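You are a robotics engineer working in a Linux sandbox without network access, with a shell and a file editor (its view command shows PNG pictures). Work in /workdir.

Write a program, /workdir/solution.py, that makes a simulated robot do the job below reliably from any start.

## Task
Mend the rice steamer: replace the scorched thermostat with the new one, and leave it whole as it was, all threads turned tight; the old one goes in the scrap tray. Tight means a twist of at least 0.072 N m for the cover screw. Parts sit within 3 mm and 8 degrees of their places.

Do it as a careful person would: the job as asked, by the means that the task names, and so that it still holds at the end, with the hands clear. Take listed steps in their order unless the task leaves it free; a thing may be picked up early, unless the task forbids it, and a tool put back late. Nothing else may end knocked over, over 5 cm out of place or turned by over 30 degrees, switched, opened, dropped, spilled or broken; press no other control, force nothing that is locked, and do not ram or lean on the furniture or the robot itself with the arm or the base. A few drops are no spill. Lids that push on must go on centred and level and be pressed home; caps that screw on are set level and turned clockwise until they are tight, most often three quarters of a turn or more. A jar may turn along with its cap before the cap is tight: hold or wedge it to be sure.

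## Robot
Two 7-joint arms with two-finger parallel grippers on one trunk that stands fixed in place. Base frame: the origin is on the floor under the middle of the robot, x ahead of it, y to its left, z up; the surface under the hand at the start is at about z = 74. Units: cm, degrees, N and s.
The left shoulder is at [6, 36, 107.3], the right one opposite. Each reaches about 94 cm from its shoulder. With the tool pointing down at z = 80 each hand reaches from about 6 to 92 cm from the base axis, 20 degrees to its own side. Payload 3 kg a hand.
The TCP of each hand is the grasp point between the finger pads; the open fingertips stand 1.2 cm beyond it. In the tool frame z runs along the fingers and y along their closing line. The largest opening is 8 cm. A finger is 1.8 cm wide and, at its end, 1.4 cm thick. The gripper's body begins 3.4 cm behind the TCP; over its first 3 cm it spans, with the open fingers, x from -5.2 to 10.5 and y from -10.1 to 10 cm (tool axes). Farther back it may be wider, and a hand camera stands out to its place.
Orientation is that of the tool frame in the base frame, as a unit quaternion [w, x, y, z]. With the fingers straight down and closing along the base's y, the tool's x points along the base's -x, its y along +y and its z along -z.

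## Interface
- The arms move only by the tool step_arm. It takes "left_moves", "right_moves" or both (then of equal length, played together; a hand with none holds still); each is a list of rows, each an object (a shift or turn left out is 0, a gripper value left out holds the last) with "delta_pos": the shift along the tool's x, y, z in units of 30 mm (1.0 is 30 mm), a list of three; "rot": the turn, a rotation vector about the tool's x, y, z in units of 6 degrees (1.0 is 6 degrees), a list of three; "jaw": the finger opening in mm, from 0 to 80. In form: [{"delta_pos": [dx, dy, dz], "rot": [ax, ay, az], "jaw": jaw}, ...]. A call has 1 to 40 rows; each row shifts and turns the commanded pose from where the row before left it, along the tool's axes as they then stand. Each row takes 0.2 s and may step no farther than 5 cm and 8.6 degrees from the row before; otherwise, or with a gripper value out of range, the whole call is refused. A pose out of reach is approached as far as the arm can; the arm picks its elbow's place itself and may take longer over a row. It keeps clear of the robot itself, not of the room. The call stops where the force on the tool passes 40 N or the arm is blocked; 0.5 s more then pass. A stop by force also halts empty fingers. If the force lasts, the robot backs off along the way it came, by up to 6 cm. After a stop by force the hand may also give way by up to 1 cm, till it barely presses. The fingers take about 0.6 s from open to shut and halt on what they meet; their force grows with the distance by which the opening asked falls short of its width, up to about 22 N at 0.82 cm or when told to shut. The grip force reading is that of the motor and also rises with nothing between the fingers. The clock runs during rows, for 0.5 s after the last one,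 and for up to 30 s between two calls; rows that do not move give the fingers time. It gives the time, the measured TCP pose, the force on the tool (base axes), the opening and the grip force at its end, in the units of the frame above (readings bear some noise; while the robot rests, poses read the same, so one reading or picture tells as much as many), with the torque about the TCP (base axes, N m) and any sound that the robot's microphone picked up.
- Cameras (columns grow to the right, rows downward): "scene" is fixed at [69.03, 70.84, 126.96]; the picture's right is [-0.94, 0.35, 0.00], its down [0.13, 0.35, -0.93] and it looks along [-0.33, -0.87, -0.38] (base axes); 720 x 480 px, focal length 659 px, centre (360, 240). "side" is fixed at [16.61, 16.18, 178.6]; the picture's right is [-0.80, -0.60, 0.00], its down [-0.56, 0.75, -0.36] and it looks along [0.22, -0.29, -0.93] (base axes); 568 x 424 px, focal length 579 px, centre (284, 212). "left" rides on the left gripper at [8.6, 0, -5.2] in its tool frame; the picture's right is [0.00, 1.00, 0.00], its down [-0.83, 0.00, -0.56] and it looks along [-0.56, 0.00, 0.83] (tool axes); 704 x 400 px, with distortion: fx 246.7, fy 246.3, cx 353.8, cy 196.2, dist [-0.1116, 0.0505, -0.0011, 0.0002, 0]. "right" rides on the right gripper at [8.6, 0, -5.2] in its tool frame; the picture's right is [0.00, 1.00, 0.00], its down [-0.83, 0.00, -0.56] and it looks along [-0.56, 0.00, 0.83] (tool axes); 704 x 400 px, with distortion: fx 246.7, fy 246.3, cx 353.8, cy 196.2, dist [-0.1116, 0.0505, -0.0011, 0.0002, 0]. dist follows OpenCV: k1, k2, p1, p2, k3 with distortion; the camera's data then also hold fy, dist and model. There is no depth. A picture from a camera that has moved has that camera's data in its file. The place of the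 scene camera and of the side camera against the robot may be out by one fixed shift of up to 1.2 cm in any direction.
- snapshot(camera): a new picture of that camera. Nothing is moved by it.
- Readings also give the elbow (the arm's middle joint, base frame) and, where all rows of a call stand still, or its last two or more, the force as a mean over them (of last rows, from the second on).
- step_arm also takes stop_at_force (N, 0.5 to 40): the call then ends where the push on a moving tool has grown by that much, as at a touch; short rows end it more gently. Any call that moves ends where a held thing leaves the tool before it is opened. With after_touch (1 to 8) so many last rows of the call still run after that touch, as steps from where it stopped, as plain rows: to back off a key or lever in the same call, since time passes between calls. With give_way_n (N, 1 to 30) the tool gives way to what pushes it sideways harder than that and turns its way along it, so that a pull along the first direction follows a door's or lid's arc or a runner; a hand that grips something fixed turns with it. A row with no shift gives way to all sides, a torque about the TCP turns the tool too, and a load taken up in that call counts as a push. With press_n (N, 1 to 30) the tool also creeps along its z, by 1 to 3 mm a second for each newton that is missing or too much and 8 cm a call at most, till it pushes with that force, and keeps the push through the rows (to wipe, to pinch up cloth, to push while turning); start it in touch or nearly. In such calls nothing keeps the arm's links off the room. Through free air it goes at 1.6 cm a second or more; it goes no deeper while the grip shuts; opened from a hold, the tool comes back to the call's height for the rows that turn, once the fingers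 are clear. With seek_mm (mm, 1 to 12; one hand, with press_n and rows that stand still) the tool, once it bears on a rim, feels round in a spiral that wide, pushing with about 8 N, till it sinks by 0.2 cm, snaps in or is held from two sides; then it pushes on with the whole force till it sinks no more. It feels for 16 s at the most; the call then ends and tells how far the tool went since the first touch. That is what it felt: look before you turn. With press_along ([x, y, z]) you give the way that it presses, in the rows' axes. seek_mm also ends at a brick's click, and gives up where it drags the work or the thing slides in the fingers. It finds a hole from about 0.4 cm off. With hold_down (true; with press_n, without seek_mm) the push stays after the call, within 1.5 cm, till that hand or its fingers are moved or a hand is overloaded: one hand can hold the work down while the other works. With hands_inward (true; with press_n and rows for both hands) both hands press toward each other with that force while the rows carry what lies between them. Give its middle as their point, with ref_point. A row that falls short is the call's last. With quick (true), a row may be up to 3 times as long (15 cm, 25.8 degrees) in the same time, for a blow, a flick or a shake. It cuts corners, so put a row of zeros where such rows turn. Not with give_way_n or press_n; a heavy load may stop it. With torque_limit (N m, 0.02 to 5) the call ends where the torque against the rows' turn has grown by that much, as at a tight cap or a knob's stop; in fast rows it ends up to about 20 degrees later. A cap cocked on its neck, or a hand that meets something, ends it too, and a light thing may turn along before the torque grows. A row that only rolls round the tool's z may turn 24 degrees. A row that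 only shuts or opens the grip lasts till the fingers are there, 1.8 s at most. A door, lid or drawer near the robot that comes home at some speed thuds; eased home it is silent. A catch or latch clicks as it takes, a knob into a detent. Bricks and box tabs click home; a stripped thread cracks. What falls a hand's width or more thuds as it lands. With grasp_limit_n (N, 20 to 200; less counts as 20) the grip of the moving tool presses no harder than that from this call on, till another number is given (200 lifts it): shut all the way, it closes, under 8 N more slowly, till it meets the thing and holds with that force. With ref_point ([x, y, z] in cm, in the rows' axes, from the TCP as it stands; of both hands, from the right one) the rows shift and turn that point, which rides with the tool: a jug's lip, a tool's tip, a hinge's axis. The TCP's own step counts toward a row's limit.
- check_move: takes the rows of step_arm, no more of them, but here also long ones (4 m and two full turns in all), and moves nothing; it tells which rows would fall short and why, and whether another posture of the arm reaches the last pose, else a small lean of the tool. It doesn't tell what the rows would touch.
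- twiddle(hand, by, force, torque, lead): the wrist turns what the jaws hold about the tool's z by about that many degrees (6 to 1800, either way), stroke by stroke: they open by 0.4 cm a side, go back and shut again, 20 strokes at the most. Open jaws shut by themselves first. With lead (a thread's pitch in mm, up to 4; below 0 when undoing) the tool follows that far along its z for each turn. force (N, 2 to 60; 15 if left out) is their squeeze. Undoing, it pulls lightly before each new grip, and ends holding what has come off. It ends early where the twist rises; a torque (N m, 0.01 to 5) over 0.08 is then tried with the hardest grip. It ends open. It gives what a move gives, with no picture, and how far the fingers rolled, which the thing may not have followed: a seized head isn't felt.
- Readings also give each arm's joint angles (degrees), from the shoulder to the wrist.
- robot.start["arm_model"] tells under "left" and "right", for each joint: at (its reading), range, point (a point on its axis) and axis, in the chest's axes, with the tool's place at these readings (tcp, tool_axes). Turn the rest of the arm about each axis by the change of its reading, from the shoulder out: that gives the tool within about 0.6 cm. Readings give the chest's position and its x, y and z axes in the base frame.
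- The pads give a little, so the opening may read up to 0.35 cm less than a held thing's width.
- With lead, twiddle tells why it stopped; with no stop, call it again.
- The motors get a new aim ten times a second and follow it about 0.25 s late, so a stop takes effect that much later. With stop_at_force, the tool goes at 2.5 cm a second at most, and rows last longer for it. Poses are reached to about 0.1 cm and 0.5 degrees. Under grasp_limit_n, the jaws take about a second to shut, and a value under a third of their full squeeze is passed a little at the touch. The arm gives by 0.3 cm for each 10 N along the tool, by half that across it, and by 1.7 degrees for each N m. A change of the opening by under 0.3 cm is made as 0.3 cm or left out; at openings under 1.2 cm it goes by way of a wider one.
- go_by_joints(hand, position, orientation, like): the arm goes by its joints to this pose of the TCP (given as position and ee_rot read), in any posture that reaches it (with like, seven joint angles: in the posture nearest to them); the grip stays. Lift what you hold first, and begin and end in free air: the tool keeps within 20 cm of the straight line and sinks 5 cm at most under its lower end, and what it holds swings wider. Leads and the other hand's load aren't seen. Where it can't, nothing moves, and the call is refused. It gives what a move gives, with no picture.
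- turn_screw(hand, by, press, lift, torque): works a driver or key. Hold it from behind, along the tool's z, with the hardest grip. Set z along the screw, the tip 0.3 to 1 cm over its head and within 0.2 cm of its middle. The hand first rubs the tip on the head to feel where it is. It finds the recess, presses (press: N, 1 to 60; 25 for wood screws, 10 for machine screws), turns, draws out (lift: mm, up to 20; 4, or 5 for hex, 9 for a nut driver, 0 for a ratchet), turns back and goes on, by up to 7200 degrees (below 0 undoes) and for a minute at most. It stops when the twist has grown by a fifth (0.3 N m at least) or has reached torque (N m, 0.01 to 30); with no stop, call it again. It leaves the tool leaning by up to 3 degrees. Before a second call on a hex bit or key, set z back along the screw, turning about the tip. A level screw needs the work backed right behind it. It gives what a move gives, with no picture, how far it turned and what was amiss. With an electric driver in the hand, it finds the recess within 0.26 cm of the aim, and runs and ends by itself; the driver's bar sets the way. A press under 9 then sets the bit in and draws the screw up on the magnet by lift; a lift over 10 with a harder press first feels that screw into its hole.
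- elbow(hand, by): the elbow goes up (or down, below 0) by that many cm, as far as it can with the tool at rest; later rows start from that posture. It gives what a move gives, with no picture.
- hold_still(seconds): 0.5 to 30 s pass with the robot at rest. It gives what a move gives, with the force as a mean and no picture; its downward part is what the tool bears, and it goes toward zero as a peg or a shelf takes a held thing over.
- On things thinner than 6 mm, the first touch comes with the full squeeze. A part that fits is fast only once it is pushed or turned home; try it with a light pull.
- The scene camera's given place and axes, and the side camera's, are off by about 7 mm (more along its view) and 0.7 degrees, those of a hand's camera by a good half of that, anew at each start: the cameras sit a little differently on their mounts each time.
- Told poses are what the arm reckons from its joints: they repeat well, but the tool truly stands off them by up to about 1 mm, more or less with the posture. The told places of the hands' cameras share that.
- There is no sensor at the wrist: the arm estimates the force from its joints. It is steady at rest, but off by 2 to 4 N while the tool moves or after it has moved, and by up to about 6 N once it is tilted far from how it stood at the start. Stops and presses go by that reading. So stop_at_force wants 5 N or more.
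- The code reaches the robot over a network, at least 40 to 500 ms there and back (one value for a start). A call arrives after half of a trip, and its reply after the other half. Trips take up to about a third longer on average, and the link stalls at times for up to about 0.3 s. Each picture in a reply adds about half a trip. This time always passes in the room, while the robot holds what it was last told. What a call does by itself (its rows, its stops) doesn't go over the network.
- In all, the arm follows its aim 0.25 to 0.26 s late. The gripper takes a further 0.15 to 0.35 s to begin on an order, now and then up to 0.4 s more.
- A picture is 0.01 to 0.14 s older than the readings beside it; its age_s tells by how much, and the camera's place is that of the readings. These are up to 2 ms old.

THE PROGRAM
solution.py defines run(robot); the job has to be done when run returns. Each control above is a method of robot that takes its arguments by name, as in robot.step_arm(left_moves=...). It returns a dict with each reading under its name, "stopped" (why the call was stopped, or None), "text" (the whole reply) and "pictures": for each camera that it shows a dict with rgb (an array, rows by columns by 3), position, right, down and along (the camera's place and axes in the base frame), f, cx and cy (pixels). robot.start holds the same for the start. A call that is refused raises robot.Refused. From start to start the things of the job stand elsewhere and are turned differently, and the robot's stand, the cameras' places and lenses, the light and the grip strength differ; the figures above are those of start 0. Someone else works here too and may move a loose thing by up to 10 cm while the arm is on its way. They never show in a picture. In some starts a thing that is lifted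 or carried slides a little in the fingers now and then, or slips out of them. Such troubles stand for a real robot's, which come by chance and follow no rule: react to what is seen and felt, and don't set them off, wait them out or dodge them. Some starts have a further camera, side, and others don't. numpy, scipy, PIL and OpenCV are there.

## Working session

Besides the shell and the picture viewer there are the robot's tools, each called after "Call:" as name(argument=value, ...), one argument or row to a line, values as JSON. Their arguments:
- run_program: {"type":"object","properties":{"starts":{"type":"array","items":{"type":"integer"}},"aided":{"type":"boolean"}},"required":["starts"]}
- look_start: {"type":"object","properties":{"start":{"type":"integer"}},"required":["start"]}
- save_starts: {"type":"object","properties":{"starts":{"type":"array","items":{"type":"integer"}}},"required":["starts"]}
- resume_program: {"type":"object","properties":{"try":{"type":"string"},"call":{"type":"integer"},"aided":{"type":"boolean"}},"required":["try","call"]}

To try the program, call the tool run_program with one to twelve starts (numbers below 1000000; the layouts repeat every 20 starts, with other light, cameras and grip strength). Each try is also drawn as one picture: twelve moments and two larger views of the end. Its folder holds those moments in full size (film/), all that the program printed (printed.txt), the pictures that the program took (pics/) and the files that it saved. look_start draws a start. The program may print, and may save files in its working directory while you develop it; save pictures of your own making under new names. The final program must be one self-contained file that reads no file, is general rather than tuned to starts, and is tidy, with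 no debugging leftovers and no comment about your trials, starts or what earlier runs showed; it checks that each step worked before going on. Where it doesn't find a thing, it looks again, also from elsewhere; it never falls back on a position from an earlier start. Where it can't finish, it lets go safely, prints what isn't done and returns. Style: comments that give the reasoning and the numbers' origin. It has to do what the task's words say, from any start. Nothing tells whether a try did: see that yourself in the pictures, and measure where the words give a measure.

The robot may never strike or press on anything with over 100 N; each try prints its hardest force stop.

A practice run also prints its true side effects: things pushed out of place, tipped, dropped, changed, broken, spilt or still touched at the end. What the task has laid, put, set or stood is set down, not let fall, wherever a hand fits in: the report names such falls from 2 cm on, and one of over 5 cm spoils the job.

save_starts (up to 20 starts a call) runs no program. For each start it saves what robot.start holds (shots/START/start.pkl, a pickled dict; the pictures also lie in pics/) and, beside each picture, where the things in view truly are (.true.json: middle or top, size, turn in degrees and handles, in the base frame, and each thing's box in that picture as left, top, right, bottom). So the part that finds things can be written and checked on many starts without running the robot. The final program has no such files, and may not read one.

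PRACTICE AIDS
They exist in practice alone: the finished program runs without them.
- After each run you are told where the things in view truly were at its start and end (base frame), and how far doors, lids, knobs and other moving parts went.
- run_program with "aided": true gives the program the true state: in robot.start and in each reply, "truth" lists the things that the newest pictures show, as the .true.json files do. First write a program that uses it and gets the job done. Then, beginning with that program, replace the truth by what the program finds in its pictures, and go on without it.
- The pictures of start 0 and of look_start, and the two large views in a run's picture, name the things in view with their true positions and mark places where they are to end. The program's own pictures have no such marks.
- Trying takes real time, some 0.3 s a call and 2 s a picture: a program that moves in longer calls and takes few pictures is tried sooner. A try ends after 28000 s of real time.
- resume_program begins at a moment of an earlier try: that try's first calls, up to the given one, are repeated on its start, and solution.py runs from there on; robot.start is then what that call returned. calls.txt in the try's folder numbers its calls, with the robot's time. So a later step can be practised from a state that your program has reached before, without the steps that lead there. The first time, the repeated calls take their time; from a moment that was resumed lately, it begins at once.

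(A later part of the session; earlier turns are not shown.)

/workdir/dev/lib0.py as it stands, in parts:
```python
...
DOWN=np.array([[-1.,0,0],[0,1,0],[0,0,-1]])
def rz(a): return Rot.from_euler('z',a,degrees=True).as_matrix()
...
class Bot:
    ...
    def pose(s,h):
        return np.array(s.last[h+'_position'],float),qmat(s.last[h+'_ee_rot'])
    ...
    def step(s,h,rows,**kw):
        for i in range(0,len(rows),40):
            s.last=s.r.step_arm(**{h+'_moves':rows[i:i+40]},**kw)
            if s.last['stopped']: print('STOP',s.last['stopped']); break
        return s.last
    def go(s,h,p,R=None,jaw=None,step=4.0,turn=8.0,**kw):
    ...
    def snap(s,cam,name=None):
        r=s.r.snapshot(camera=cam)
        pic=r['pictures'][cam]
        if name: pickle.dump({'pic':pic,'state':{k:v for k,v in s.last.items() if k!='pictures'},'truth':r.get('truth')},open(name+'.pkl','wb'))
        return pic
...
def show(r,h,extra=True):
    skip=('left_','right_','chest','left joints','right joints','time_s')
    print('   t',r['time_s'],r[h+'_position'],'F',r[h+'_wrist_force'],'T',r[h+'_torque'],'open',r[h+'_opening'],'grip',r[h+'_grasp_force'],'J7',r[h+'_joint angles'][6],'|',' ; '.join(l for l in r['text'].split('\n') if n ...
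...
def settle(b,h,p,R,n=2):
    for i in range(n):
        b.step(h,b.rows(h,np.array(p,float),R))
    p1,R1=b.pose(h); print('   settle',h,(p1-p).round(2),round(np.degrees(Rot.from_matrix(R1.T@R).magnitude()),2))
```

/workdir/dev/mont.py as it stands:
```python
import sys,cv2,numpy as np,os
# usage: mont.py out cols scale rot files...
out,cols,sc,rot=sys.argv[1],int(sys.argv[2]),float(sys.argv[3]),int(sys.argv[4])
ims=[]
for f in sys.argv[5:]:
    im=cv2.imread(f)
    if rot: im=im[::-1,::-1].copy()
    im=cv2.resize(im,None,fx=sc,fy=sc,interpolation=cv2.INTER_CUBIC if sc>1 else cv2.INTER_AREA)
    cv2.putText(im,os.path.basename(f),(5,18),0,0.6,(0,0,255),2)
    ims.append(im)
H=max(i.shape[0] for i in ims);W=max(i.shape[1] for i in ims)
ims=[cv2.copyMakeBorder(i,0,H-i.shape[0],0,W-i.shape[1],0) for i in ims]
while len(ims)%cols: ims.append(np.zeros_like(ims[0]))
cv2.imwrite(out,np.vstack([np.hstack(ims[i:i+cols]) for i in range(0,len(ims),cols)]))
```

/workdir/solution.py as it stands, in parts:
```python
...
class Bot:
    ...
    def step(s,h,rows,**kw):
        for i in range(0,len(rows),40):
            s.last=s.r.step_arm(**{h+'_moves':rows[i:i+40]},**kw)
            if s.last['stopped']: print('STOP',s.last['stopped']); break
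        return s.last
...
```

Call:
run_program(
  starts=[0],
  aided=true,
)

```text
start 0: the program ran to its end; ended at 39 s after 28 calls; force stops 0; side effects: rc driver is still touched; picture: runs/012_start0/film.png
truly, at the start (base frame, cm): new thermostat middle [55.3, -11.5, 77.1], turned 156.0 degrees; rice steamer bottom cover middle [47.8, 8.5, 90.7], turned -90.0 degrees; cover screw middle [47.8, 16.1, 89.9], turned -90.0 degrees; cover screw middle [47.8, 0.9, 89.9], turned -90.0 degrees; scrap top [37.8, -17.0, 75.6], turned -90.0 degrees; upturned rice steamer middle [46.7, 8.5, 82.9], turned -90.0 degrees; rice steamer job board middle [44.8, 8.5, 75.1], turned -90.0 degrees; rice steamer leaflet middle [75.2, -21.4, 87.3], turned -86.0 degrees; scrap tray middle [37.8, -17.0, 76.6], turned -90.0 degrees; stubby screwdriver middle [31.8, 0.0, 76.8], turned -90.0 degrees
truly, at the end (base frame, cm): new thermostat middle [55.3, -11.5, 77.1], turned 156.0 degrees; rice steamer bottom cover middle [47.8, 8.5, 90.7], turned -90.0 degrees; cover screw middle [47.8, 16.1, 89.9], turned -90.0 degrees; cover screw middle [47.8, 0.9, 89.9], turned -90.0 degrees; scrap top [37.8, -17.0, 75.6], turned -90.0 degrees; stubby screwdriver middle [47.7, 16.1, 96.6], turned 96.0 degrees; upturned rice steamer middle [46.7, 8.5, 82.9], turned -90.0 degrees; rice steamer job board middle [44.8, 8.5, 75.1], turned -90.0 degrees; scrap tray middle [37.8, -17.0, 76.6], turned -90.0 degrees; rice steamer leaflet middle [75.2, -21.4, 87.3], turned -86.0 degrees
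1
right go [31.8 -2.6 82. ] err [-0.06  0.02  0.06] 0.3 F [0.9, 0.8, 0.4] J [36.4, 10.9, 14.2, 151.9, -8.7, 17.6, -31.6] t 4.9
right go [31.8  -2.6  76.85] err [-0.01  0.01 -0.07] 0.16 F [1.5, -0.3, 0.1] J [41.0, 21.0, 7.9, 149.3, -16.0, 10.2, -26.0] t 7.2
   settle right [0.   0.04 0.06] 0.23
   t 9.8 [31.78, -2.58, 76.89] F [0.4, 1.8, 0.1] T [-0.08, -0.03, -0.05] open 0.55 grip 22.2 J7 -25.8 | 
      TRUE stubby screwdriver [31.8, 0.0, 76.8] [9.5, 3.6, 3.3] yaw -90.0 tilt 0 [75.2, 78.5]
right go [ 31.8  -2.6 100. ] err [ 0.07 -0.07  0.09] 0.36 F [1.8, 0.3, -1.3] J [35.2, -16.9, 17.0, 147.5, 6.6, 48.9, -42.6] t 13.1
      TRUE stubby screwdriver [32.0, -0.1, 100.1] [9.5, 3.6, 3.3] yaw -90.0 tilt 1 [98.4, 101.8]
right go [ 45.   0. 108.] err [ 0.01  0.04 -0.02] 0.41 F [1.2, -1.0, -2.0] J [44.3, -11.3, -7.7, 138.2, 59.5, 39.6, -97.5] t 15.4
      TRUE stubby screwdriver [45.1, 1.9, 109.8] [9.5, 3.6, 3.3] yaw -89.0 tilt 45 [105.2, 114.4]
left go [ 45.    12.02 120.02] err [0.03 0.01 0.01] 0.26 F [0.1, -1.1, -1.6] J [40.7, -29.9, -19.0, 137.4, 38.1, 57.6, -84.7] t 18.7
left go [ 45.     7.07 115.07] err [-0.08 -0.01 -0.05] 0.29 F [-1.5, -0.8, -0.3] J [44.9, -23.9, -16.7, 139.9, 44.7, 48.9, -87.7] t 20.1
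left go [ 45.     3.54 111.54] err [ 0.06 -0.02 -0.04] 0.08 F [-1.0, -1.2, -0.3] J [48.2, -18.2, -15.6, 139.9, 51.1, 42.9, -91.8] t 22.2
   t 25.2 [45.06, 3.51, 111.53] F [-0.8, -1.2, 0.1] T [0.08, 0.13, 0.18] open 3.51 grip 21.8 J7 -91.8 | 
      TRUE stubby screwdriver [45.1, 1.9, 109.8] [9.5, 3.6, 3.3] yaw -88.0 tilt 45 [105.2, 114.3]
      TRUE stubby screwdriver [45.1, 1.9, 109.7] [9.5, 3.6, 3.3] yaw -88.0 tilt 45 [105.2, 114.3]
right go [ 45.    -5.66 113.66] err [ 0.02  0.04 -0.07] 0.43 F [2.1, -1.3, 0.4] J [39.2, -21.1, -10.0, 139.7, 49.8, 48.2, -90.8] t 28.0
      TRUE stubby screwdriver [45.1, 1.9, 109.7] [9.5, 3.6, 3.3] yaw -88.0 tilt 45 [105.2, 114.3]
right go [ 45. -25. 112.] err [ 0.02 -0.04  0.16] 0.47 F [-0.3, 1.4, 1.1] J [0.4, -28.1, 13.5, 138.6, 6.5, 68.7, 9.9] t 31.6
left go [ 47.8  16.1 104. ] err [ 0.04 -0.01  0.08] 0.28 F [0.2, -0.7, 0.4] J [14.5, -12.5, 10.7, 137.1, 2.7, 55.4, 23.1] t 35.0
      TRUE stubby screwdriver [47.7, 16.1, 101.7] [9.5, 3.6, 3.3] yaw 96.0 tilt 90 [96.9, 106.5]
left go [47.8 16.1 99. ] err [0.03 0.02 0.03] 0.16 F [-0.2, 0.7, 0.1] J [14.3, -8.2, 11.0, 140.9, 2.2, 47.2, 23.6] t 36.4
   settle left [ 0.01  0.03 -0.04] 0.2
      TRUE stubby screwdriver [47.7, 16.1, 96.6] [9.5, 3.6, 3.3] yaw 96.0 tilt 90 [91.8, 101.4]
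```

```bash
cd /workdir; cd runs/012_start0/; head -c 1500 printed.txt; cd pics;  python3 /workdir/dev/mont.py /tmp/a.png 3 0.9 0 $(ls 0*.png | tail -n +5)
```

```text
right go [ 31.8  -2.6 100. ] err [-0.03 -0.03  0.01] 0.28 F [2.0, 0.0, 0.0] J [37.5, -16.7, 14.9, 147.6, 5.4, 48.8, -41.6] t 3.1
right go [31.8 -2.6 82. ] err [-0.06  0.02  0.06] 0.3 F [0.9, 0.8, 0.4] J [36.4, 10.9, 14.2, 151.9, -8.7, 17.6, -31.6] t 4.9
right go [31.8  -2.6  76.85] err [-0.01  0.01 -0.07] 0.16 F [1.5, -0.3, 0.1] J [41.0, 21.0, 7.9, 149.3, -16.0, 10.2, -26.0] t 7.2
   settle right [0.   0.04 0.06] 0.23
   t 9.8 [31.78, -2.58, 76.89] F [0.4, 1.8, 0.1] T [-0.08, -0.03, -0.05] open 0.55 grip 22.2 J7 -25.8 | 
      TRUE stubby screwdriver [31.8, 0.0, 76.8] [9.5, 3.6, 3.3] yaw -90.0 tilt 0 [75.2, 78.5]
right go [ 31.8  -2.6 100. ] err [ 0.07 -0.07  0.09] 0.36 F [1.8, 0.3, -1.3] J [35.2, -16.9, 17.0, 147.5, 6.6, 48.9, -42.6] t 13.1
      TRUE stubby screwdriver [32.0, -0.1, 100.1] [9.5, 3.6, 3.3] yaw -90.0 tilt 1 [98.4, 101.8]
right go [ 45.   0. 108.] err [ 0.01  0.04 -0.02] 0.41 F [1.2, -1.0, -2.0] J [44.3, -11.3, -7.7, 138.2, 59.5, 39.6, -97.5] t 15.4
      TRUE stubby screwdriver [45.1, 1.9, 109.8] [9.5, 3.6, 3.3] yaw -89.0 tilt 45 [105.2, 114.4]
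left go [ 45.    12.02 120.02] err [0.03 0.01 0.01] 0.26 F [0.1, -1.1, -1.6] J [40.7, -29.9, -19.0, 137.4, 38.1, 57.6, -84.7] t 18.7
left go [ 45.     7.07 115.07] err [-0.08 -0.01 -0.05] 0.29 F [-1.5, -0.8, -0.3] J [44.9, -23.9, -16.7, 139.9, 44.7, 48.9, -87.7] t 20.1
left go [ 45.     3.54 111.54] err [ 0.06 -0.02 -0.04] 0.08 F [-1.0, -1.2, -0.3] J [48.2, -18.2, -15.6, 139.9, 51.1, 42.9, -91.8] t 22.2
   t 25.2 [45.06
```

View /tmp/a.png

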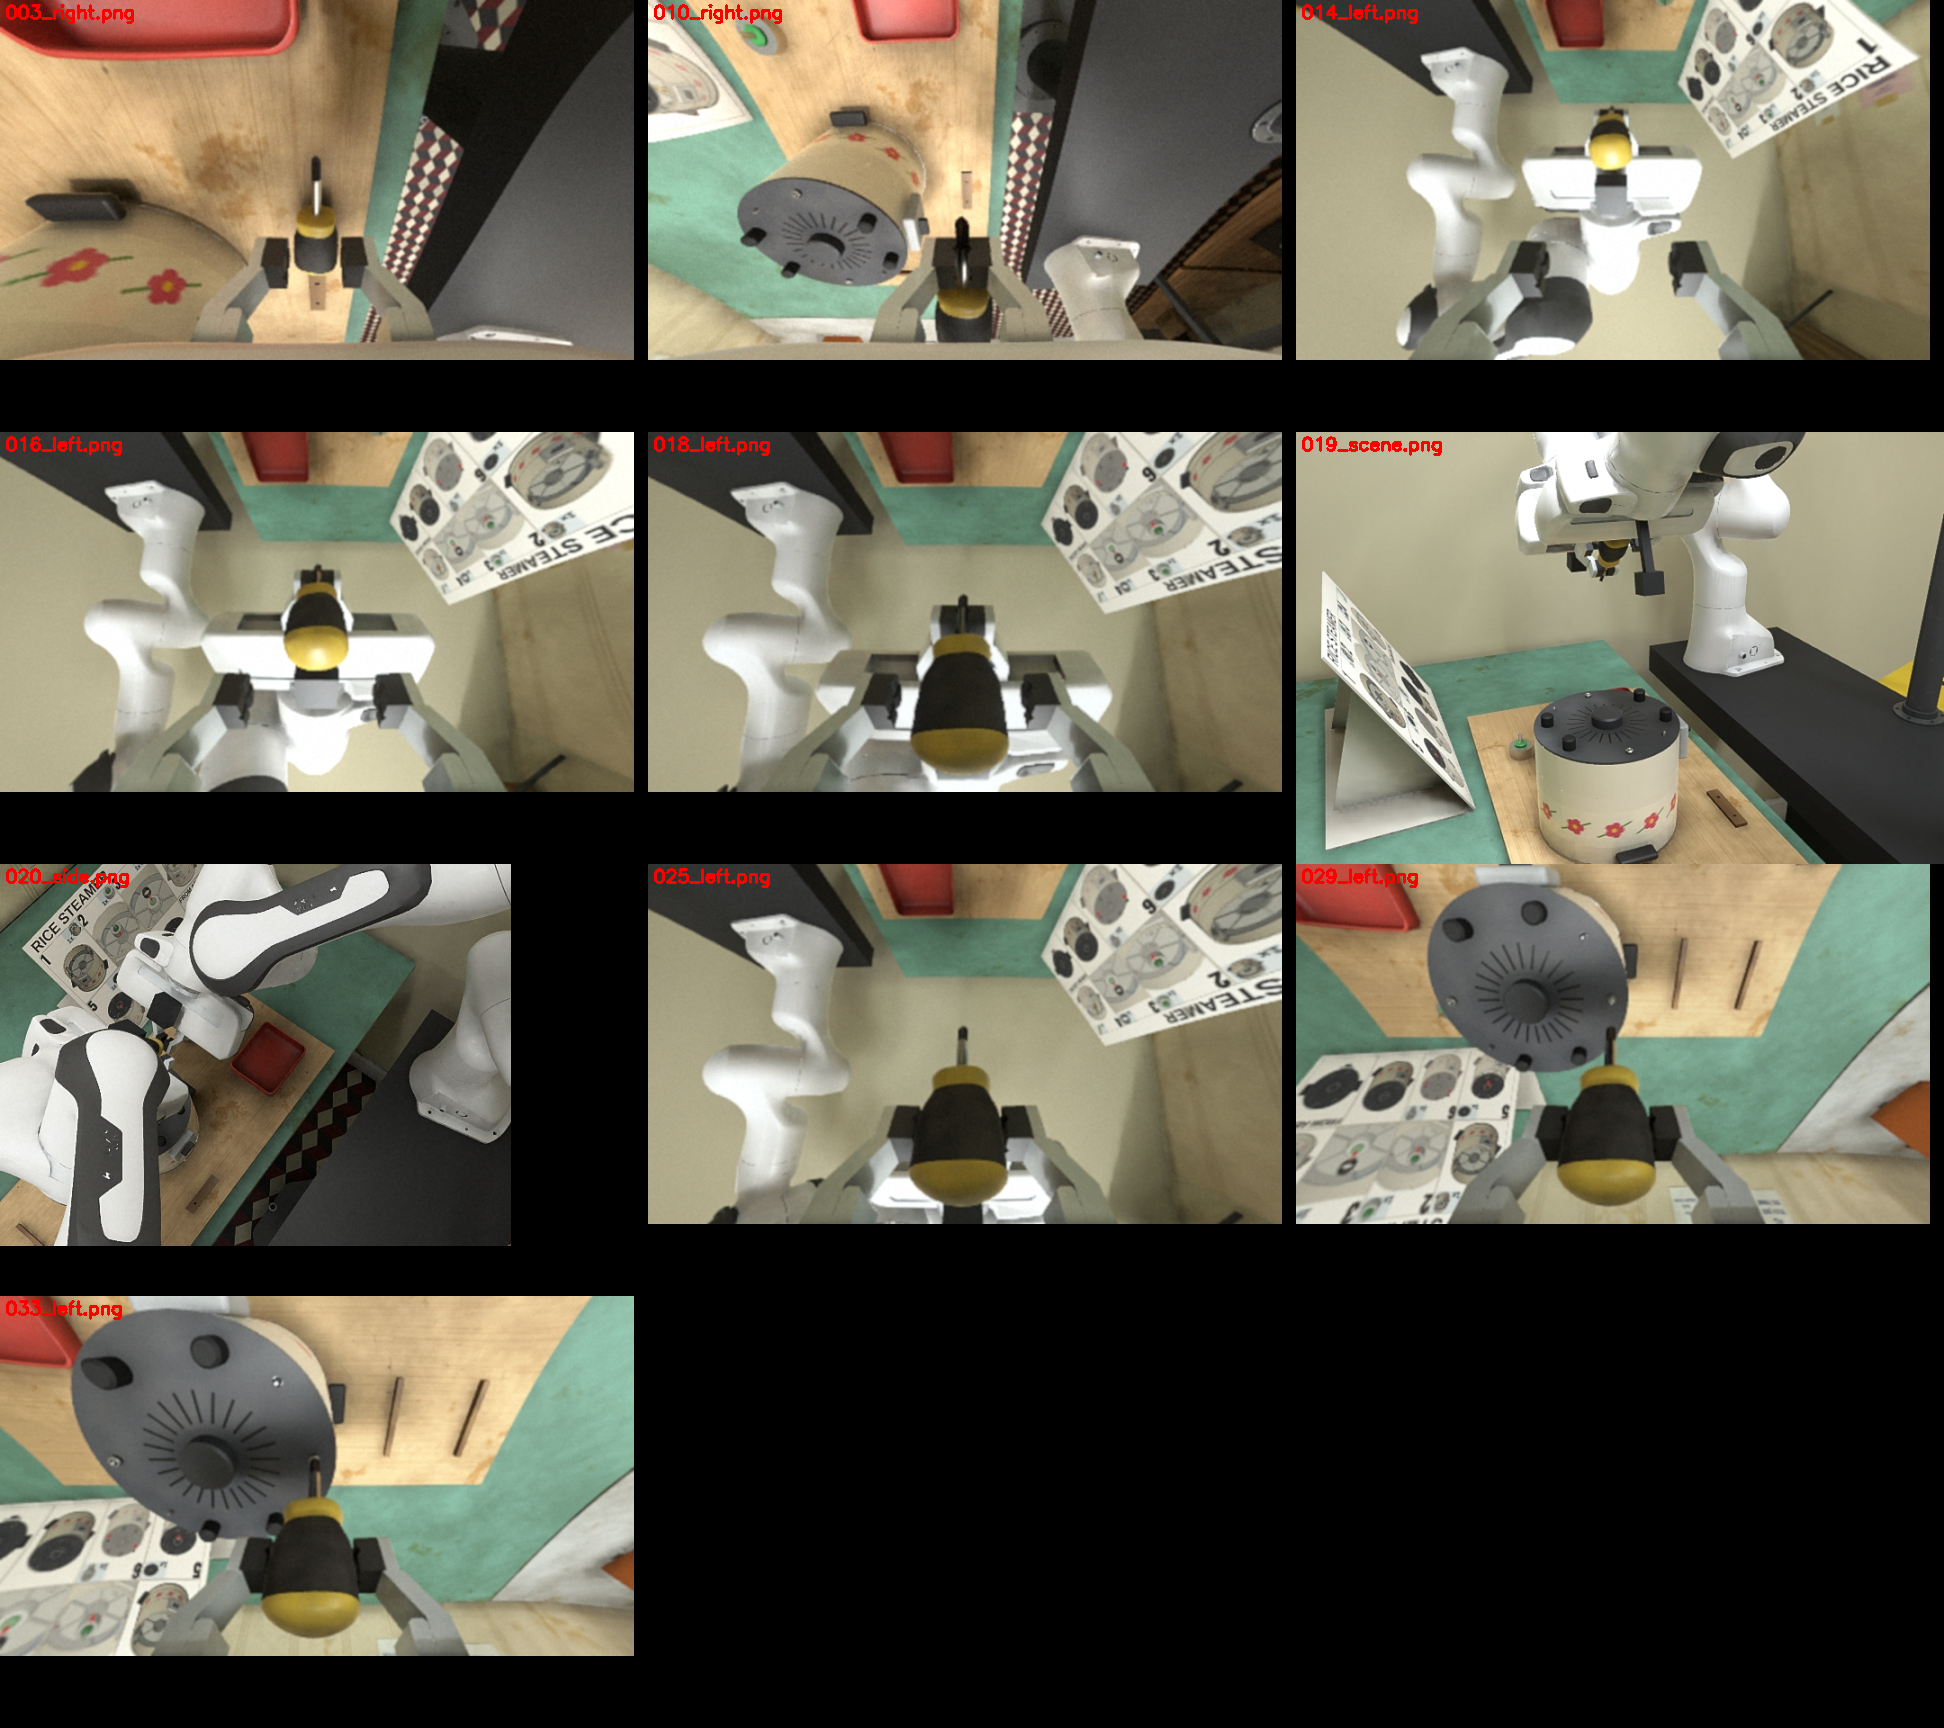

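```bash
cd /workdir; cat dev/lib0.py > solution.py; cat >> solution.py <<'E'
def run(robot):
    b=Bot(robot)
    def tr(r): print('      ',[(t['name'][:8],t['centre'],t['yaw'],t['tilt']) for t in r['truth'] if (t['name']=='cover screw' and t['centre'][1]>10) or 'driver' in t['name']])
    for kw in (dict(by=-360),dict(by=720,torque=0.1),dict(by=180,torque=0.15),dict(by=180,torque=0.2),dict(by=180,torque=0.3),dict(by=180,torque=0.45),dict(by=180,torque=0.7)):
        b.go('left',[47.85,16.1,98.4],DOWN)
        r=b.last=robot.turn_screw(hand='left',press=10,lift=4,**kw)
        print(kw); show(r,'left'); tr(r)
        p,R=b.pose('left'); b.step('left',[{'delta_pos':[0,0,-0.3]}])
E
```

```text
(no output)
```

Call:
resume_program(
  try="runs/012_start0",
  call=28,
  aided=true,
)

```text
start 0: the program ran to its end; ended at 504 s after 21 calls; force stops 0; side effects: rc driver is still touched; picture: runs/013_start0/film.png
truly, at the start (base frame, cm): new thermostat middle [55.3, -11.5, 77.1], turned 156.0 degrees; rice steamer bottom cover middle [47.8, 8.5, 90.7], turned -90.0 degrees; cover screw middle [47.8, 16.1, 89.9], turned -90.0 degrees; cover screw middle [47.8, 0.9, 89.9], turned -90.0 degrees; scrap top [37.8, -17.0, 75.6], turned -90.0 degrees; upturned rice steamer middle [46.7, 8.5, 82.9], turned -90.0 degrees; rice steamer job board middle [44.8, 8.5, 75.1], turned -90.0 degrees; rice steamer leaflet middle [75.2, -21.4, 87.3], turned -86.0 degrees; scrap tray middle [37.8, -17.0, 76.6], turned -90.0 degrees; stubby screwdriver middle [31.8, 0.0, 76.8], turned -90.0 degrees
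truly, at the end (base frame, cm): new thermostat middle [55.3, -11.5, 77.1], turned 156.0 degrees; rice steamer bottom cover middle [47.9, 8.5, 90.7], turned -90.0 degrees; cover screw middle [47.9, 16.1, 89.9], turned -90.0 degrees; cover screw middle [47.8, 0.9, 89.9], turned -90.0 degrees; scrap top [37.8, -17.0, 75.6], turned -90.0 degrees; stubby screwdriver middle [46.6, 17.2, 95.3], turned 34.0 degrees; upturned rice steamer middle [46.8, 8.5, 82.9], turned -90.0 degrees; rice steamer job board middle [44.8, 8.5, 75.1], turned -90.0 degrees; scrap tray middle [37.8, -17.0, 76.6], turned -90.0 degrees; rice steamer leaflet middle [75.2, -21.4, 87.3], turned -86.0 degrees
 0), ('stubby s', [46.5, 16.2, 94.9], -143.0, 82)]
left go [47.85 16.1  98.4 ] err [-0.06 -0.05  0.02] 0.32 F [-0.2, 0.4, -0.6] J [17.3, -7.6, 8.3, 141.3, 1.2, 46.2, 24.6] t 108.0
{'by': 720, 'torque': 0.1}
   t 170.9 [46.57, 16.31, 97.29] F [0.5, -0.5, 0.3] T [0.1, 0.18, -0.06] open 3.51 grip 21.4 J7 -59.2 | turned: 0.0 ; stopped: the bit has found no recess
       [('cover sc', [47.8, 16.1, 89.9], -90.0, 0), ('stubby s', [46.6, 16.2, 94.9], -68.0, 83)]
left go [47.85 16.1  98.4 ] err [-0.01  0.04  0.  ] 0.28 F [0.4, -0.3, 0.0] J [15.6, -7.6, 9.8, 141.3, 1.6, 46.1, 24.1] t 174.6
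{'by': 180, 'torque': 0.15}
   t 237.5 [46.93, 15.93, 97.29] F [1.0, -1.4, 0.3] T [0.22, 0.26, -0.02] open 3.47 grip 21.6 J7 -38.0 | turned: 0.0 ; stopped: the bit has found no recess
       [('cover sc', [47.8, 16.1, 89.9], -90.0, 0), ('stubby s', [47.0, 15.9, 94.9], -45.0, 85)]
left go [47.85 16.1  98.4 ] err [ 0.04 -0.01  0.04] 0.36 F [0.6, 0.3, 0.0] J [14.4, -7.6, 11.0, 141.2, 2.1, 46.2, 23.5] t 240.7
{'by': 180, 'torque': 0.2}
   t 303.4 [46.53, 16.44, 97.39] F [0.0, -0.7, 0.2] T [-0.02, 0.15, 0.07] open 3.43 grip 19.8 J7 -45.3 | turned: 0.0 ; stopped: the bit has found no recess
       [('cover sc', [47.8, 16.1, 89.9], -90.0, 0), ('stubby s', [46.5, 16.5, 95.0], -53.0, 85)]
left go [47.85 16.1  98.4 ] err [0.11 0.06 0.05] 0.28 F [0.7, -0.8, -0.5] J [13.4, -7.4, 11.9, 140.9, 2.3, 46.5, 23.4] t 306.7
{'by': 180, 'torque': 0.3}
   t 369.7 [46.57, 16.59, 97.28] F [0.6, -0.3, 0.9] T [-0.23, 0.36, -0.04] open 3.39 grip 19.0 J7 -65.4 | turned: 0.0 ; stopped: the bit has found no recess
       [('cover sc', [47.8, 16.1, 89.9], -90.0, 0), ('stubby s', [46.6, 16.7, 94.9], -65.0, 86)]
left go [47.85 16.1  98.4 ] err [ 0.01  0.   -0.08] 0.43 F [0.3, -1.2, -0.6] J [13.9, -7.6, 11.5, 141.4, 2.3, 45.9, 23.4] t 373.5
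{'by': 180, 'torque': 0.45}
   t 436.6 [46.61, 16.45, 97.27] F [-0.6, -0.7, 1.5] T [0.11, 0.03, 0.06] open 3.39 grip 19.2 J7 -51.3 | turned: 0.0 ; stopped: the bit has found no recess
       [('cover sc', [47.9, 16.1, 89.9], -90.0, 0), ('stubby s', [46.5, 16.7, 94.9], -49.0, 87)]
left go [47.85 16.1  98.4 ] err [0.08 0.01 0.01] 0.32 F [-0.6, 0.6, 0.2] J [13.6, -7.6, 11.7, 141.2, 2.1, 46.0, 23.6] t 440.0
{'by': 180, 'torque': 0.7}
   t 502.7 [46.63, 16.62, 96.83] F [0.7, -1.4, 0.0] T [0.14, 0.34, -0.23] open 3.39 grip 18.8 J7 -69.1 | turned: 0.0 ; stopped: the bit has found no recess
       [('cover sc', [47.9, 16.1, 89.9], -90.0, 0), ('stubby s', [46.6, 17.0, 94.5], 33.0, 91)]
```

```bash
cd /workdir; grep -v "left go" runs/013_start0/printed.txt | head -12
```

```text
{'by': -360}
   t 102.6 [46.62, 16.34, 97.31] F [-0.7, 0.1, 0.7] T [-0.13, 0.08, 0.06] open 3.51 grip 21.3 J7 -126.0 | turned: 0.0 ; stopped: the bit has found no recess
       [('cover sc', [47.8, 16.1, 89.9], -90.0, 0), ('stubby s', [46.5, 16.2, 94.9], -143.0, 82)]
{'by': 720, 'torque': 0.1}
   t 170.9 [46.57, 16.31, 97.29] F [0.5, -0.5, 0.3] T [0.1, 0.18, -0.06] open 3.51 grip 21.4 J7 -59.2 | turned: 0.0 ; stopped: the bit has found no recess
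       [('cover sc', [47.8, 16.1, 89.9], -90.0, 0), ('stubby s', [46.6, 16.2, 94.9], -68.0, 83)]
{'by': 180, 'torque': 0.15}
   t 237.5 [46.93, 15.93, 97.29] F [1.0, -1.4, 0.3] T [0.22, 0.26, -0.02] open 3.47 grip 21.6 J7 -38.0 | turned: 0.0 ; stopped: the bit has found no recess
       [('cover sc', [47.8, 16.1, 89.9], -90.0, 0), ('stubby s', [47.0, 15.9, 94.9], -45.0, 85)]
{'by': 180, 'torque': 0.2}
   t 303.4 [46.53, 16.44, 97.39] F [0.0, -0.7, 0.2] T [-0.02, 0.15, 0.07] open 3.43 grip 19.8 J7 -45.3 | turned: 0.0 ; stopped: the bit has found no recess
       [('cover sc', [47.8, 16.1, 89.9], -90.0, 0), ('stubby s', [46.5, 16.5, 95.0], -53.0, 85)]
```

```bash
cd /workdir; cat dev/lib0.py > solution.py; cat >> solution.py <<'E'
def run(robot):
    b=Bot(robot)
    def tr(r): print('   ',r['left_position'],r['left_wrist_force'],r['left_torque'][2],'J7',r['left_joint angles'][6],[(t['centre'],t['yaw'],t['tilt']) for t in r['truth'] if (t['name']=='cover screw' and t['centre'][1]>10) or 'driver' in t['name']],(r['stopped'] or '')[:50])
    settle(b,'left',[47.85,16.1,98.1],DOWN,2); b.snap('left')
    r=b.step('left',[{'delta_pos':[0,0,0.1/3]}]*12,stop_at_force=5); tr(r); b.snap('left')
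    r=b.step('left',[{}]*5,press_n=8); tr(r)
    for i in range(10):
        r=b.step('left',[{'rot':[0,0,1]}]*2,press_n=8); tr(r)
    b.snap('left')
E
```

```text
(no output)
```

Call:
resume_program(
  try="runs/012_start0",
  call=28,
  aided=true,
)

```text
start 0: the program ran to its end; ended at 58 s after 17 calls; force stops 0; side effects: rc driver is still touched; picture: runs/014_start0/film.png
truly, at the start (base frame, cm): new thermostat middle [55.3, -11.5, 77.1], turned 156.0 degrees; rice steamer bottom cover middle [47.8, 8.5, 90.7], turned -90.0 degrees; cover screw middle [47.8, 16.1, 89.9], turned -90.0 degrees; cover screw middle [47.8, 0.9, 89.9], turned -90.0 degrees; scrap top [37.8, -17.0, 75.6], turned -90.0 degrees; upturned rice steamer middle [46.7, 8.5, 82.9], turned -90.0 degrees; rice steamer job board middle [44.8, 8.5, 75.1], turned -90.0 degrees; rice steamer leaflet middle [75.2, -21.4, 87.3], turned -86.0 degrees; scrap tray middle [37.8, -17.0, 76.6], turned -90.0 degrees; stubby screwdriver middle [31.8, 0.0, 76.8], turned -90.0 degrees
truly, at the end (base frame, cm): new thermostat middle [55.3, -11.5, 77.1], turned 156.0 degrees; rice steamer bottom cover middle [47.8, 8.5, 90.7], turned -90.0 degrees; cover screw middle [47.8, 0.9, 89.9], turned -90.0 degrees; scrap top [37.8, -17.0, 75.6], turned -90.0 degrees; stubby screwdriver middle [47.9, 16.2, 94.8], turned 34.0 degrees; upturned rice steamer middle [46.8, 8.5, 82.9], turned -90.0 degrees; rice steamer job board middle [44.8, 8.5, 75.1], turned -90.0 degrees; scrap tray middle [37.8, -17.0, 76.6], turned -90.0 degrees; rice steamer leaflet middle [75.2, -21.4, 87.3], turned -86.0 degrees
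   settle left [-0.02  0.01  0.06] 0.43
STOP stopped in row 12 (left hand): the force on the tool changed by as much as was asked; the commanded pose now lies on the row's line, as far along as the tool got
    [47.87, 16.13, 97.23] [0.8, 0.7, 0.7] 0.11 J7 23.9 [([47.8, 16.1, 89.9], -90.0, 0), ([47.7, 16.1, 94.9], 76.0, 90)] stopped in row 12 (left hand): the force on the to
    [47.92, 16.1, 97.22] [0.9, 0.6, 8.5] 0.06 J7 23.9 [([47.8, 16.1, 89.9], -90.0, 0), ([47.8, 16.1, 94.8], 103.0, 90)] 
    [47.89, 16.0, 97.22] [-1.3, 0.2, 8.3] 0.06 J7 12.1 [([47.8, 16.1, 89.9], -90.0, 0), ([47.8, 16.0, 94.8], 94.0, 90)] 
    [47.88, 15.93, 97.22] [-0.5, -2.5, 9.2] -0.05 J7 0.8 [([47.8, 16.1, 89.9], -90.0, 0), ([47.7, 16.0, 94.8], 83.0, 90)] 
    [47.86, 15.94, 97.22] [-0.9, -2.4, 8.5] 0.09 J7 -11.3 [([47.8, 16.1, 89.9], -90.0, 0), ([47.7, 16.1, 94.8], 83.0, 91)] 
    [47.87, 15.96, 97.21] [-2.0, -0.5, 8.8] -0.09 J7 -23.4 [([47.8, 16.1, 89.9], -90.0, 0), ([47.8, 16.1, 94.8], 86.0, 91)] 
    [47.84, 16.03, 97.21] [-2.5, -0.9, 9.2] -0.1 J7 -35.5 [([47.8, 16.1, 89.9], -90.0, 0), ([47.8, 16.2, 94.8], 63.0, 91)] 
    [47.86, 15.98, 97.2] [-2.9, -0.2, 6.9] 0.02 J7 -46.5 [([47.8, 16.1, 89.9], -90.0, 0), ([47.9, 16.2, 94.8], 67.0, 92)] 
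    [47.85, 16.01, 97.2] [-2.2, 0.7, 6.4] 0.03 J7 -58.9 [([47.8, 16.1, 89.9], -90.0, 0), ([47.9, 16.2, 94.8], 50.0, 91)] 
    [47.89, 16.06, 97.19] [-1.6, -0.8, 7.0] -0.02 J7 -70.8 [([47.8, 16.1, 89.9], -90.0, 0), ([48.0, 16.2, 94.8], 47.0, 91)] 
    [47.82, 16.05, 97.2] [-3.1, 0.1, 5.5] -0.05 J7 -82.6 [([47.8, 16.1, 89.9], -90.0, 0), ([47.9, 16.2, 94.8], 33.0, 92)] 
    [47.81, 16.05, 97.19] [-2.5, 1.0, 8.8] -0.01 J7 -93.9 [([47.8, 16.1, 89.9], -90.0, 0), ([47.9, 16.2, 94.8], 34.0, 92)]
```

```bash
cd /workdir; cat > dev/crop.py <<'E'
import sys,cv2,numpy as np,os
# crop.py out cols scale x0 y0 x1 y1 files
out,cols,sc=sys.argv[1],int(sys.argv[2]),float(sys.argv[3]); x0,y0,x1,y1=map(int,sys.argv[4:8])
ims=[]
for f in sys.argv[8:]:
    im=cv2.resize(cv2.imread(f)[y0:y1,x0:x1],None,fx=sc,fy=sc,interpolation=cv2.INTER_CUBIC)
    cv2.putText(im,os.path.basename(f),(5,18),0,0.5,(0,0,255),1); ims.append(im)
while len(ims)%cols: ims.append(np.zeros_like(ims[0]))
cv2.imwrite(out,np.vstack([np.hstack(ims[i:i+cols]) for i in range(0,len(ims),cols)]))
E
python3 dev/crop.py /tmp/a.png 4 5 315 150 395 250 $(ls runs/014_start0/pics/*left.png)
```

```text
(no output)
```

View /tmp/a.png

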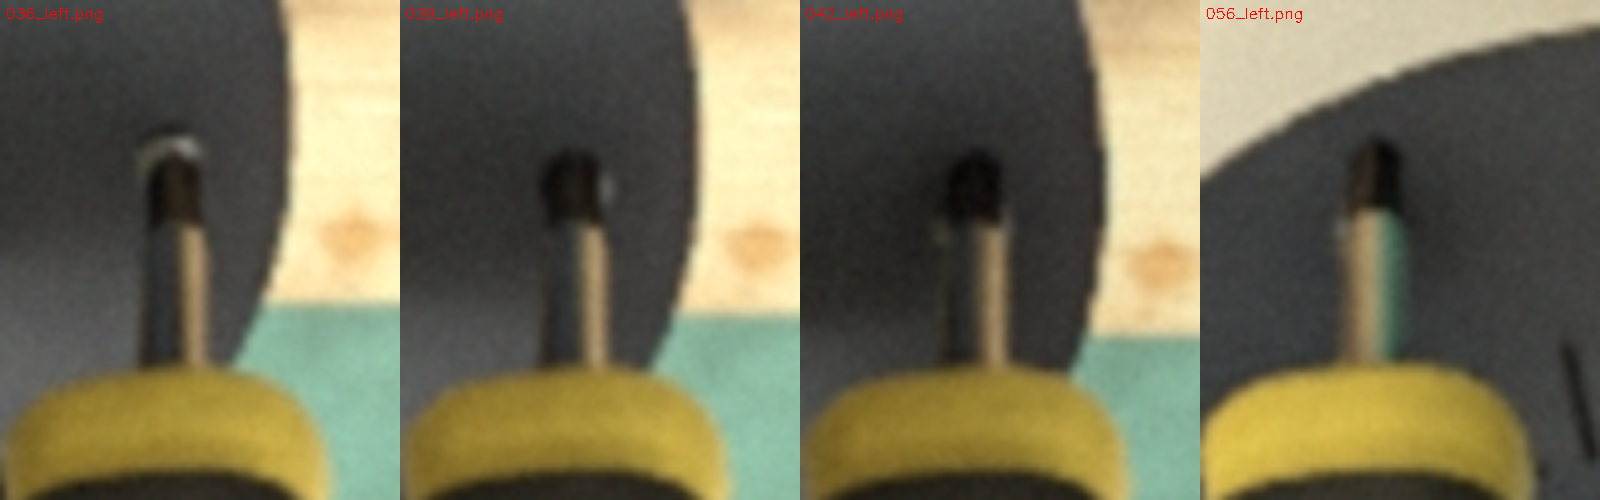

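```bash
cd /workdir; tail -1 runs/011_start0/calls.txt; cat dev/lib0.py > solution.py; cat >> solution.py <<'E'
def run(robot):
    b=Bot(robot); h='right'
    def tr(r,*n): print('   ',r[h+'_position'],r[h+'_wrist_force'],'open',r[h+'_opening'],r[h+'_grasp_force'],[(t['name'][:9],t['centre'],t['yaw'],t['tilt']) for t in r['truth'] if any(k in t['name'] for k in n)],(r['stopped'] or '')[:40])
    def go(p,R=DOWN,**kw):
        rows=b.rows(h,np.array(p,float),R,kw.pop('step',4))
        if 'jaw' in kw: rows[0]['jaw']=kw.pop('jaw')
        b.last=robot.step_arm(**{h+'_moves':rows},**kw); return b.last
    def views(c,z=93):
        for a in (90,0,-70):
            go([c[0],c[1],z],rz(a)@DOWN); b.snap(h)
        go([c[0],c[1],z])
    go([43.8,8.7,95],jaw=20)
    go([43.8,8.7,89],step=0.3,stop_at_force=5); tr(b.last,'lever')
    p,_=b.pose(h); go([43.8,8.7,p[2]+0.1]); b.step(h,[{'jaw':0},{}]); tr(b.last,'lever'); b.snap(h)
    go([43.8,8.7,92],step=0.2); tr(b.last,'lever','spring'); go([43.8,8.7,96]); b.snap(h)
    go([47,-9,96]); go([47,-9,78]); go([47,-9,76],step=0.2,stop_at_force=5); tr(b.last,'lever'); b.step(h,[{'jaw':20},{}])
    go([47,-9,82]); tr(b.last,'lever'); b.snap(h); go([47,-9,97],jaw=50)
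    views([47.7,8.7])
    go([47.7,8.7,86.8],step=0.3,jaw=30,stop_at_force=5); tr(b.last,'spring'); b.snap(h)
    p,_=b.pose(h); go([47.7,8.7,p[2]+0.15]); b.step(h,[{'jaw':19},{},{}]); tr(b.last,'spring')
    go([47.7,8.7,92],step=0.2); tr(b.last,'spring','scorched'); go([47.7,8.7,96]); b.snap(h)
    go([55.3,-11.5,96]); go([55.3,-11.5,81]); b.snap(h); go([55.3,-11.5,77.5],step=0.2,stop_at_force=5); tr(b.last,'spring','new'); b.step(h,[{'jaw':35},{}])
    go([55.3,-11.5,83]); tr(b.last,'spring','new'); b.snap(h); go([55.3,-11.5,97],jaw=55)
    views([47.7,8.7])
    go([47.7,8.7,86],step=0.3,jaw=46,stop_at_force=5); tr(b.last,'scorched'); b.snap(h)
    p,_=b.pose(h); go([47.7,8.7,p[2]+0.1]); b.step(h,[{'jaw':0},{},{}]); tr(b.last,'scorched')
    for dz in (0.4,0.8,1.5): go([47.7,8.7,p[2]+dz],step=0.2); tr(b.last,'scorched')
    go([47.7,8.7,96]); b.snap(h)
    go([37.8,-17,96]); go([37.8,-17,80]); go([37.8,-17,76],step=0.2,stop_at_force=5); tr(b.last,'scorched'); b.step(h,[{'jaw':55},{}])
    go([37.8,-17,85]); b.snap(h); go([37.8,-17,97]); views([47.7,8.7])
E
```

```text
82 377.7 s step_arm
```

Call:
resume_program(
  try="runs/011_start0",
  call=82,
  aided=true,
)

```text
start 0: the program crashed; ended at 398 s after 11 calls; force stops 1, the hardest at 50 N; side effects: rc lever is still touched; picture: runs/015_start0/film.png
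truly, at the start (base frame, cm): new thermostat middle [55.3, -11.5, 77.1], turned 156.0 degrees; rice steamer bottom cover middle [47.8, 8.5, 90.7], turned -90.0 degrees; cover screw middle [47.8, 16.1, 89.9], turned -90.0 degrees; cover screw middle [47.8, 0.9, 89.9], turned -90.0 degrees; scrap top [37.8, -17.0, 75.6], turned -90.0 degrees; upturned rice steamer middle [46.7, 8.5, 82.9], turned -90.0 degrees; rice steamer job board middle [44.8, 8.5, 75.1], turned -90.0 degrees; rice steamer leaflet middle [75.2, -21.4, 87.3], turned -86.0 degrees; scrap tray middle [37.8, -17.0, 76.6], turned -90.0 degrees; stubby screwdriver middle [31.8, 0.0, 76.8], turned -90.0 degrees
truly, at the end (base frame, cm): new thermostat middle [55.3, -11.5, 77.1], turned 156.0 degrees; thermostat spring middle [47.7, 8.7, 87.6], turned -90.0 degrees; switch lever middle [47.6, -8.9, 86.2], turned -90.0 degrees; rice steamer bottom cover middle [50.3, 32.0, 77.1], turned -90.0 degrees; cover screw middle [50.3, 39.7, 76.3], turned 154.0 degrees; cover screw middle [50.3, 24.3, 76.3], turned -95.0 degrees; scorched thermostat middle [47.7, 8.7, 87.1], turned -91.0 degrees; scrap top [37.8, -17.0, 75.6], turned -90.0 degrees; scrap tray middle [37.8, -17.0, 76.6], turned -90.0 degrees; upturned rice steamer middle [46.7, 8.7, 82.9], turned -90.0 degrees; stubby screwdriver middle [31.8, 0.0, 76.8], turned -90.0 degrees; rice steamer job board middle [44.8, 8.5, 75.1], turned -90.0 degrees; rice steamer leaflet middle [75.2, -21.4, 87.3], turned -86.0 degrees
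    [43.84, 8.73, 88.95] [0.7, 1.6, 2.2] open 2.03 0.2 [('switch le', [44.4, 8.7, 88.8], -90.0, 0)] 
    [43.89, 8.74, 89.08] [0.2, 1.3, 1.1] open 1.72 22.2 [('switch le', [44.4, 8.8, 88.8], -90.0, 0)] 
    [43.7, 8.73, 91.89] [-1.0, 0.7, -0.5] open 1.72 21.5 [('thermosta', [47.7, 8.7, 87.6], -90.0, 0), ('switch le', [44.3, 8.8, 91.6], -90.0, 1)] 
Traceback (most recent call last):
  File "solution.py", line 70, in run
    go([47,-9,96]); go([47,-9,78]); go([47,-9,76],step=0.2,stop_at_force=5); tr(b.last,'lever'); b.step(h,[{'jaw':20},{}])
                                    ~~^^^^^^^^^^^^^^^^^^^^^^^^^^^^^^^^^^^^^
  File "solution.py", line 61, in go
    b.last=robot.step_arm(**{h+'_moves':rows},**kw); return b.last
           ~~~~~~~~~~~~~~^^^^^^^^^^^^^^^^^^^^^^^^^^
Refused: the rows must be a list of 1 to 40 entries
```

```bash
cd /workdir; head -3 runs/015_start0/printed.txt; cd runs/015_start0/pics; ls *right.png | wc -l;  python3 /workdir/dev/crop.py /tmp/a.png 6 1.3 230 110 480 380 $(ls *right.png)
```

```text
    [43.84, 8.73, 88.95] [0.7, 1.6, 2.2] open 2.03 0.2 [('switch le', [44.4, 8.7, 88.8], -90.0, 0)] 
    [43.89, 8.74, 89.08] [0.2, 1.3, 1.1] open 1.72 22.2 [('switch le', [44.4, 8.8, 88.8], -90.0, 0)] 
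    [43.7, 8.73, 91.89] [-1.0, 0.7, -0.5] open 1.72 21.5 [('thermosta', [47.7, 8.7, 87.6], -90.0, 0), ('switch le', [44.3, 8.8, 91.6], -90.0, 1)] 
2
```

View /tmp/a.png

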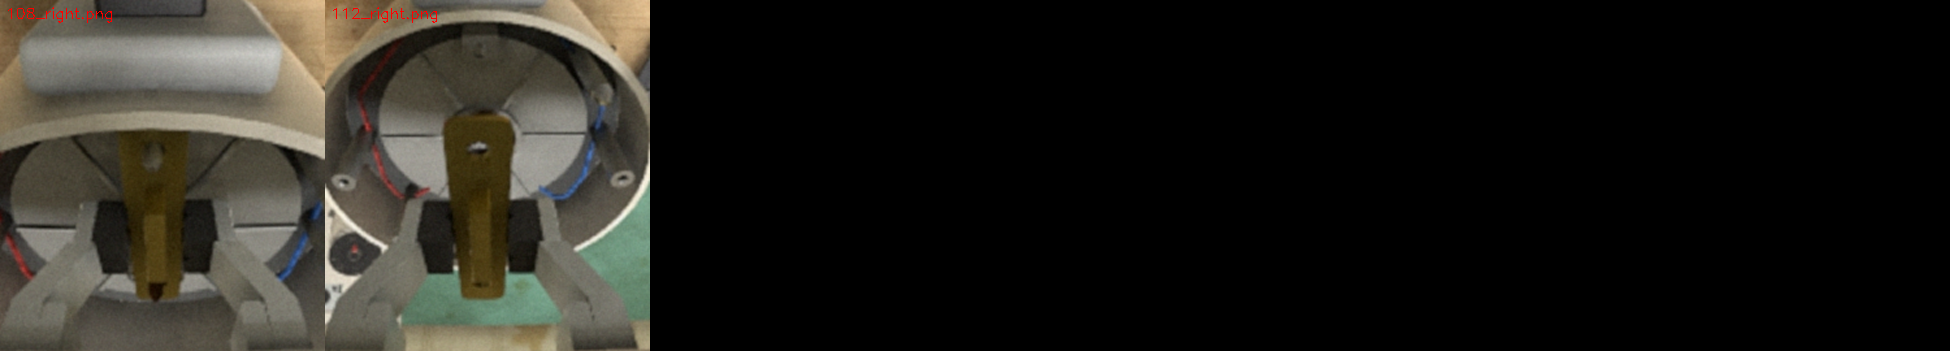

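```bash
cd /workdir; python3 - <<'E'
s=open('solution.py').read()
s=s.replace("go([47,-9,96]); go([47,-9,78]); go([47,-9,76],step=0.2","go([49,-21,96]); go([49,-21,78]); go([49,-21,75.5],step=0.2").replace("go([47,-9,82])","go([49,-21,82])").replace("go([47,-9,97],jaw=50)","go([49,-21,97],jaw=50)")
s=s.replace("b.last=robot.step_arm(**{h+'_moves':rows},**kw); return b.last","return b.step(h,rows,**kw)")
s=s.replace("go([43.8,8.7,95],jaw=20)\n    go([43.8,8.7,89],step=0.3,stop_at_force=5)","go([43.8,8.7,95],jaw=14)\n    go([43.8,8.7,89],step=0.3,stop_at_force=5)")
s=s.replace("print('STOP',s.last['stopped']); ","")
open('solution.py','w').write(s)
E
```

```text
(no output)
```

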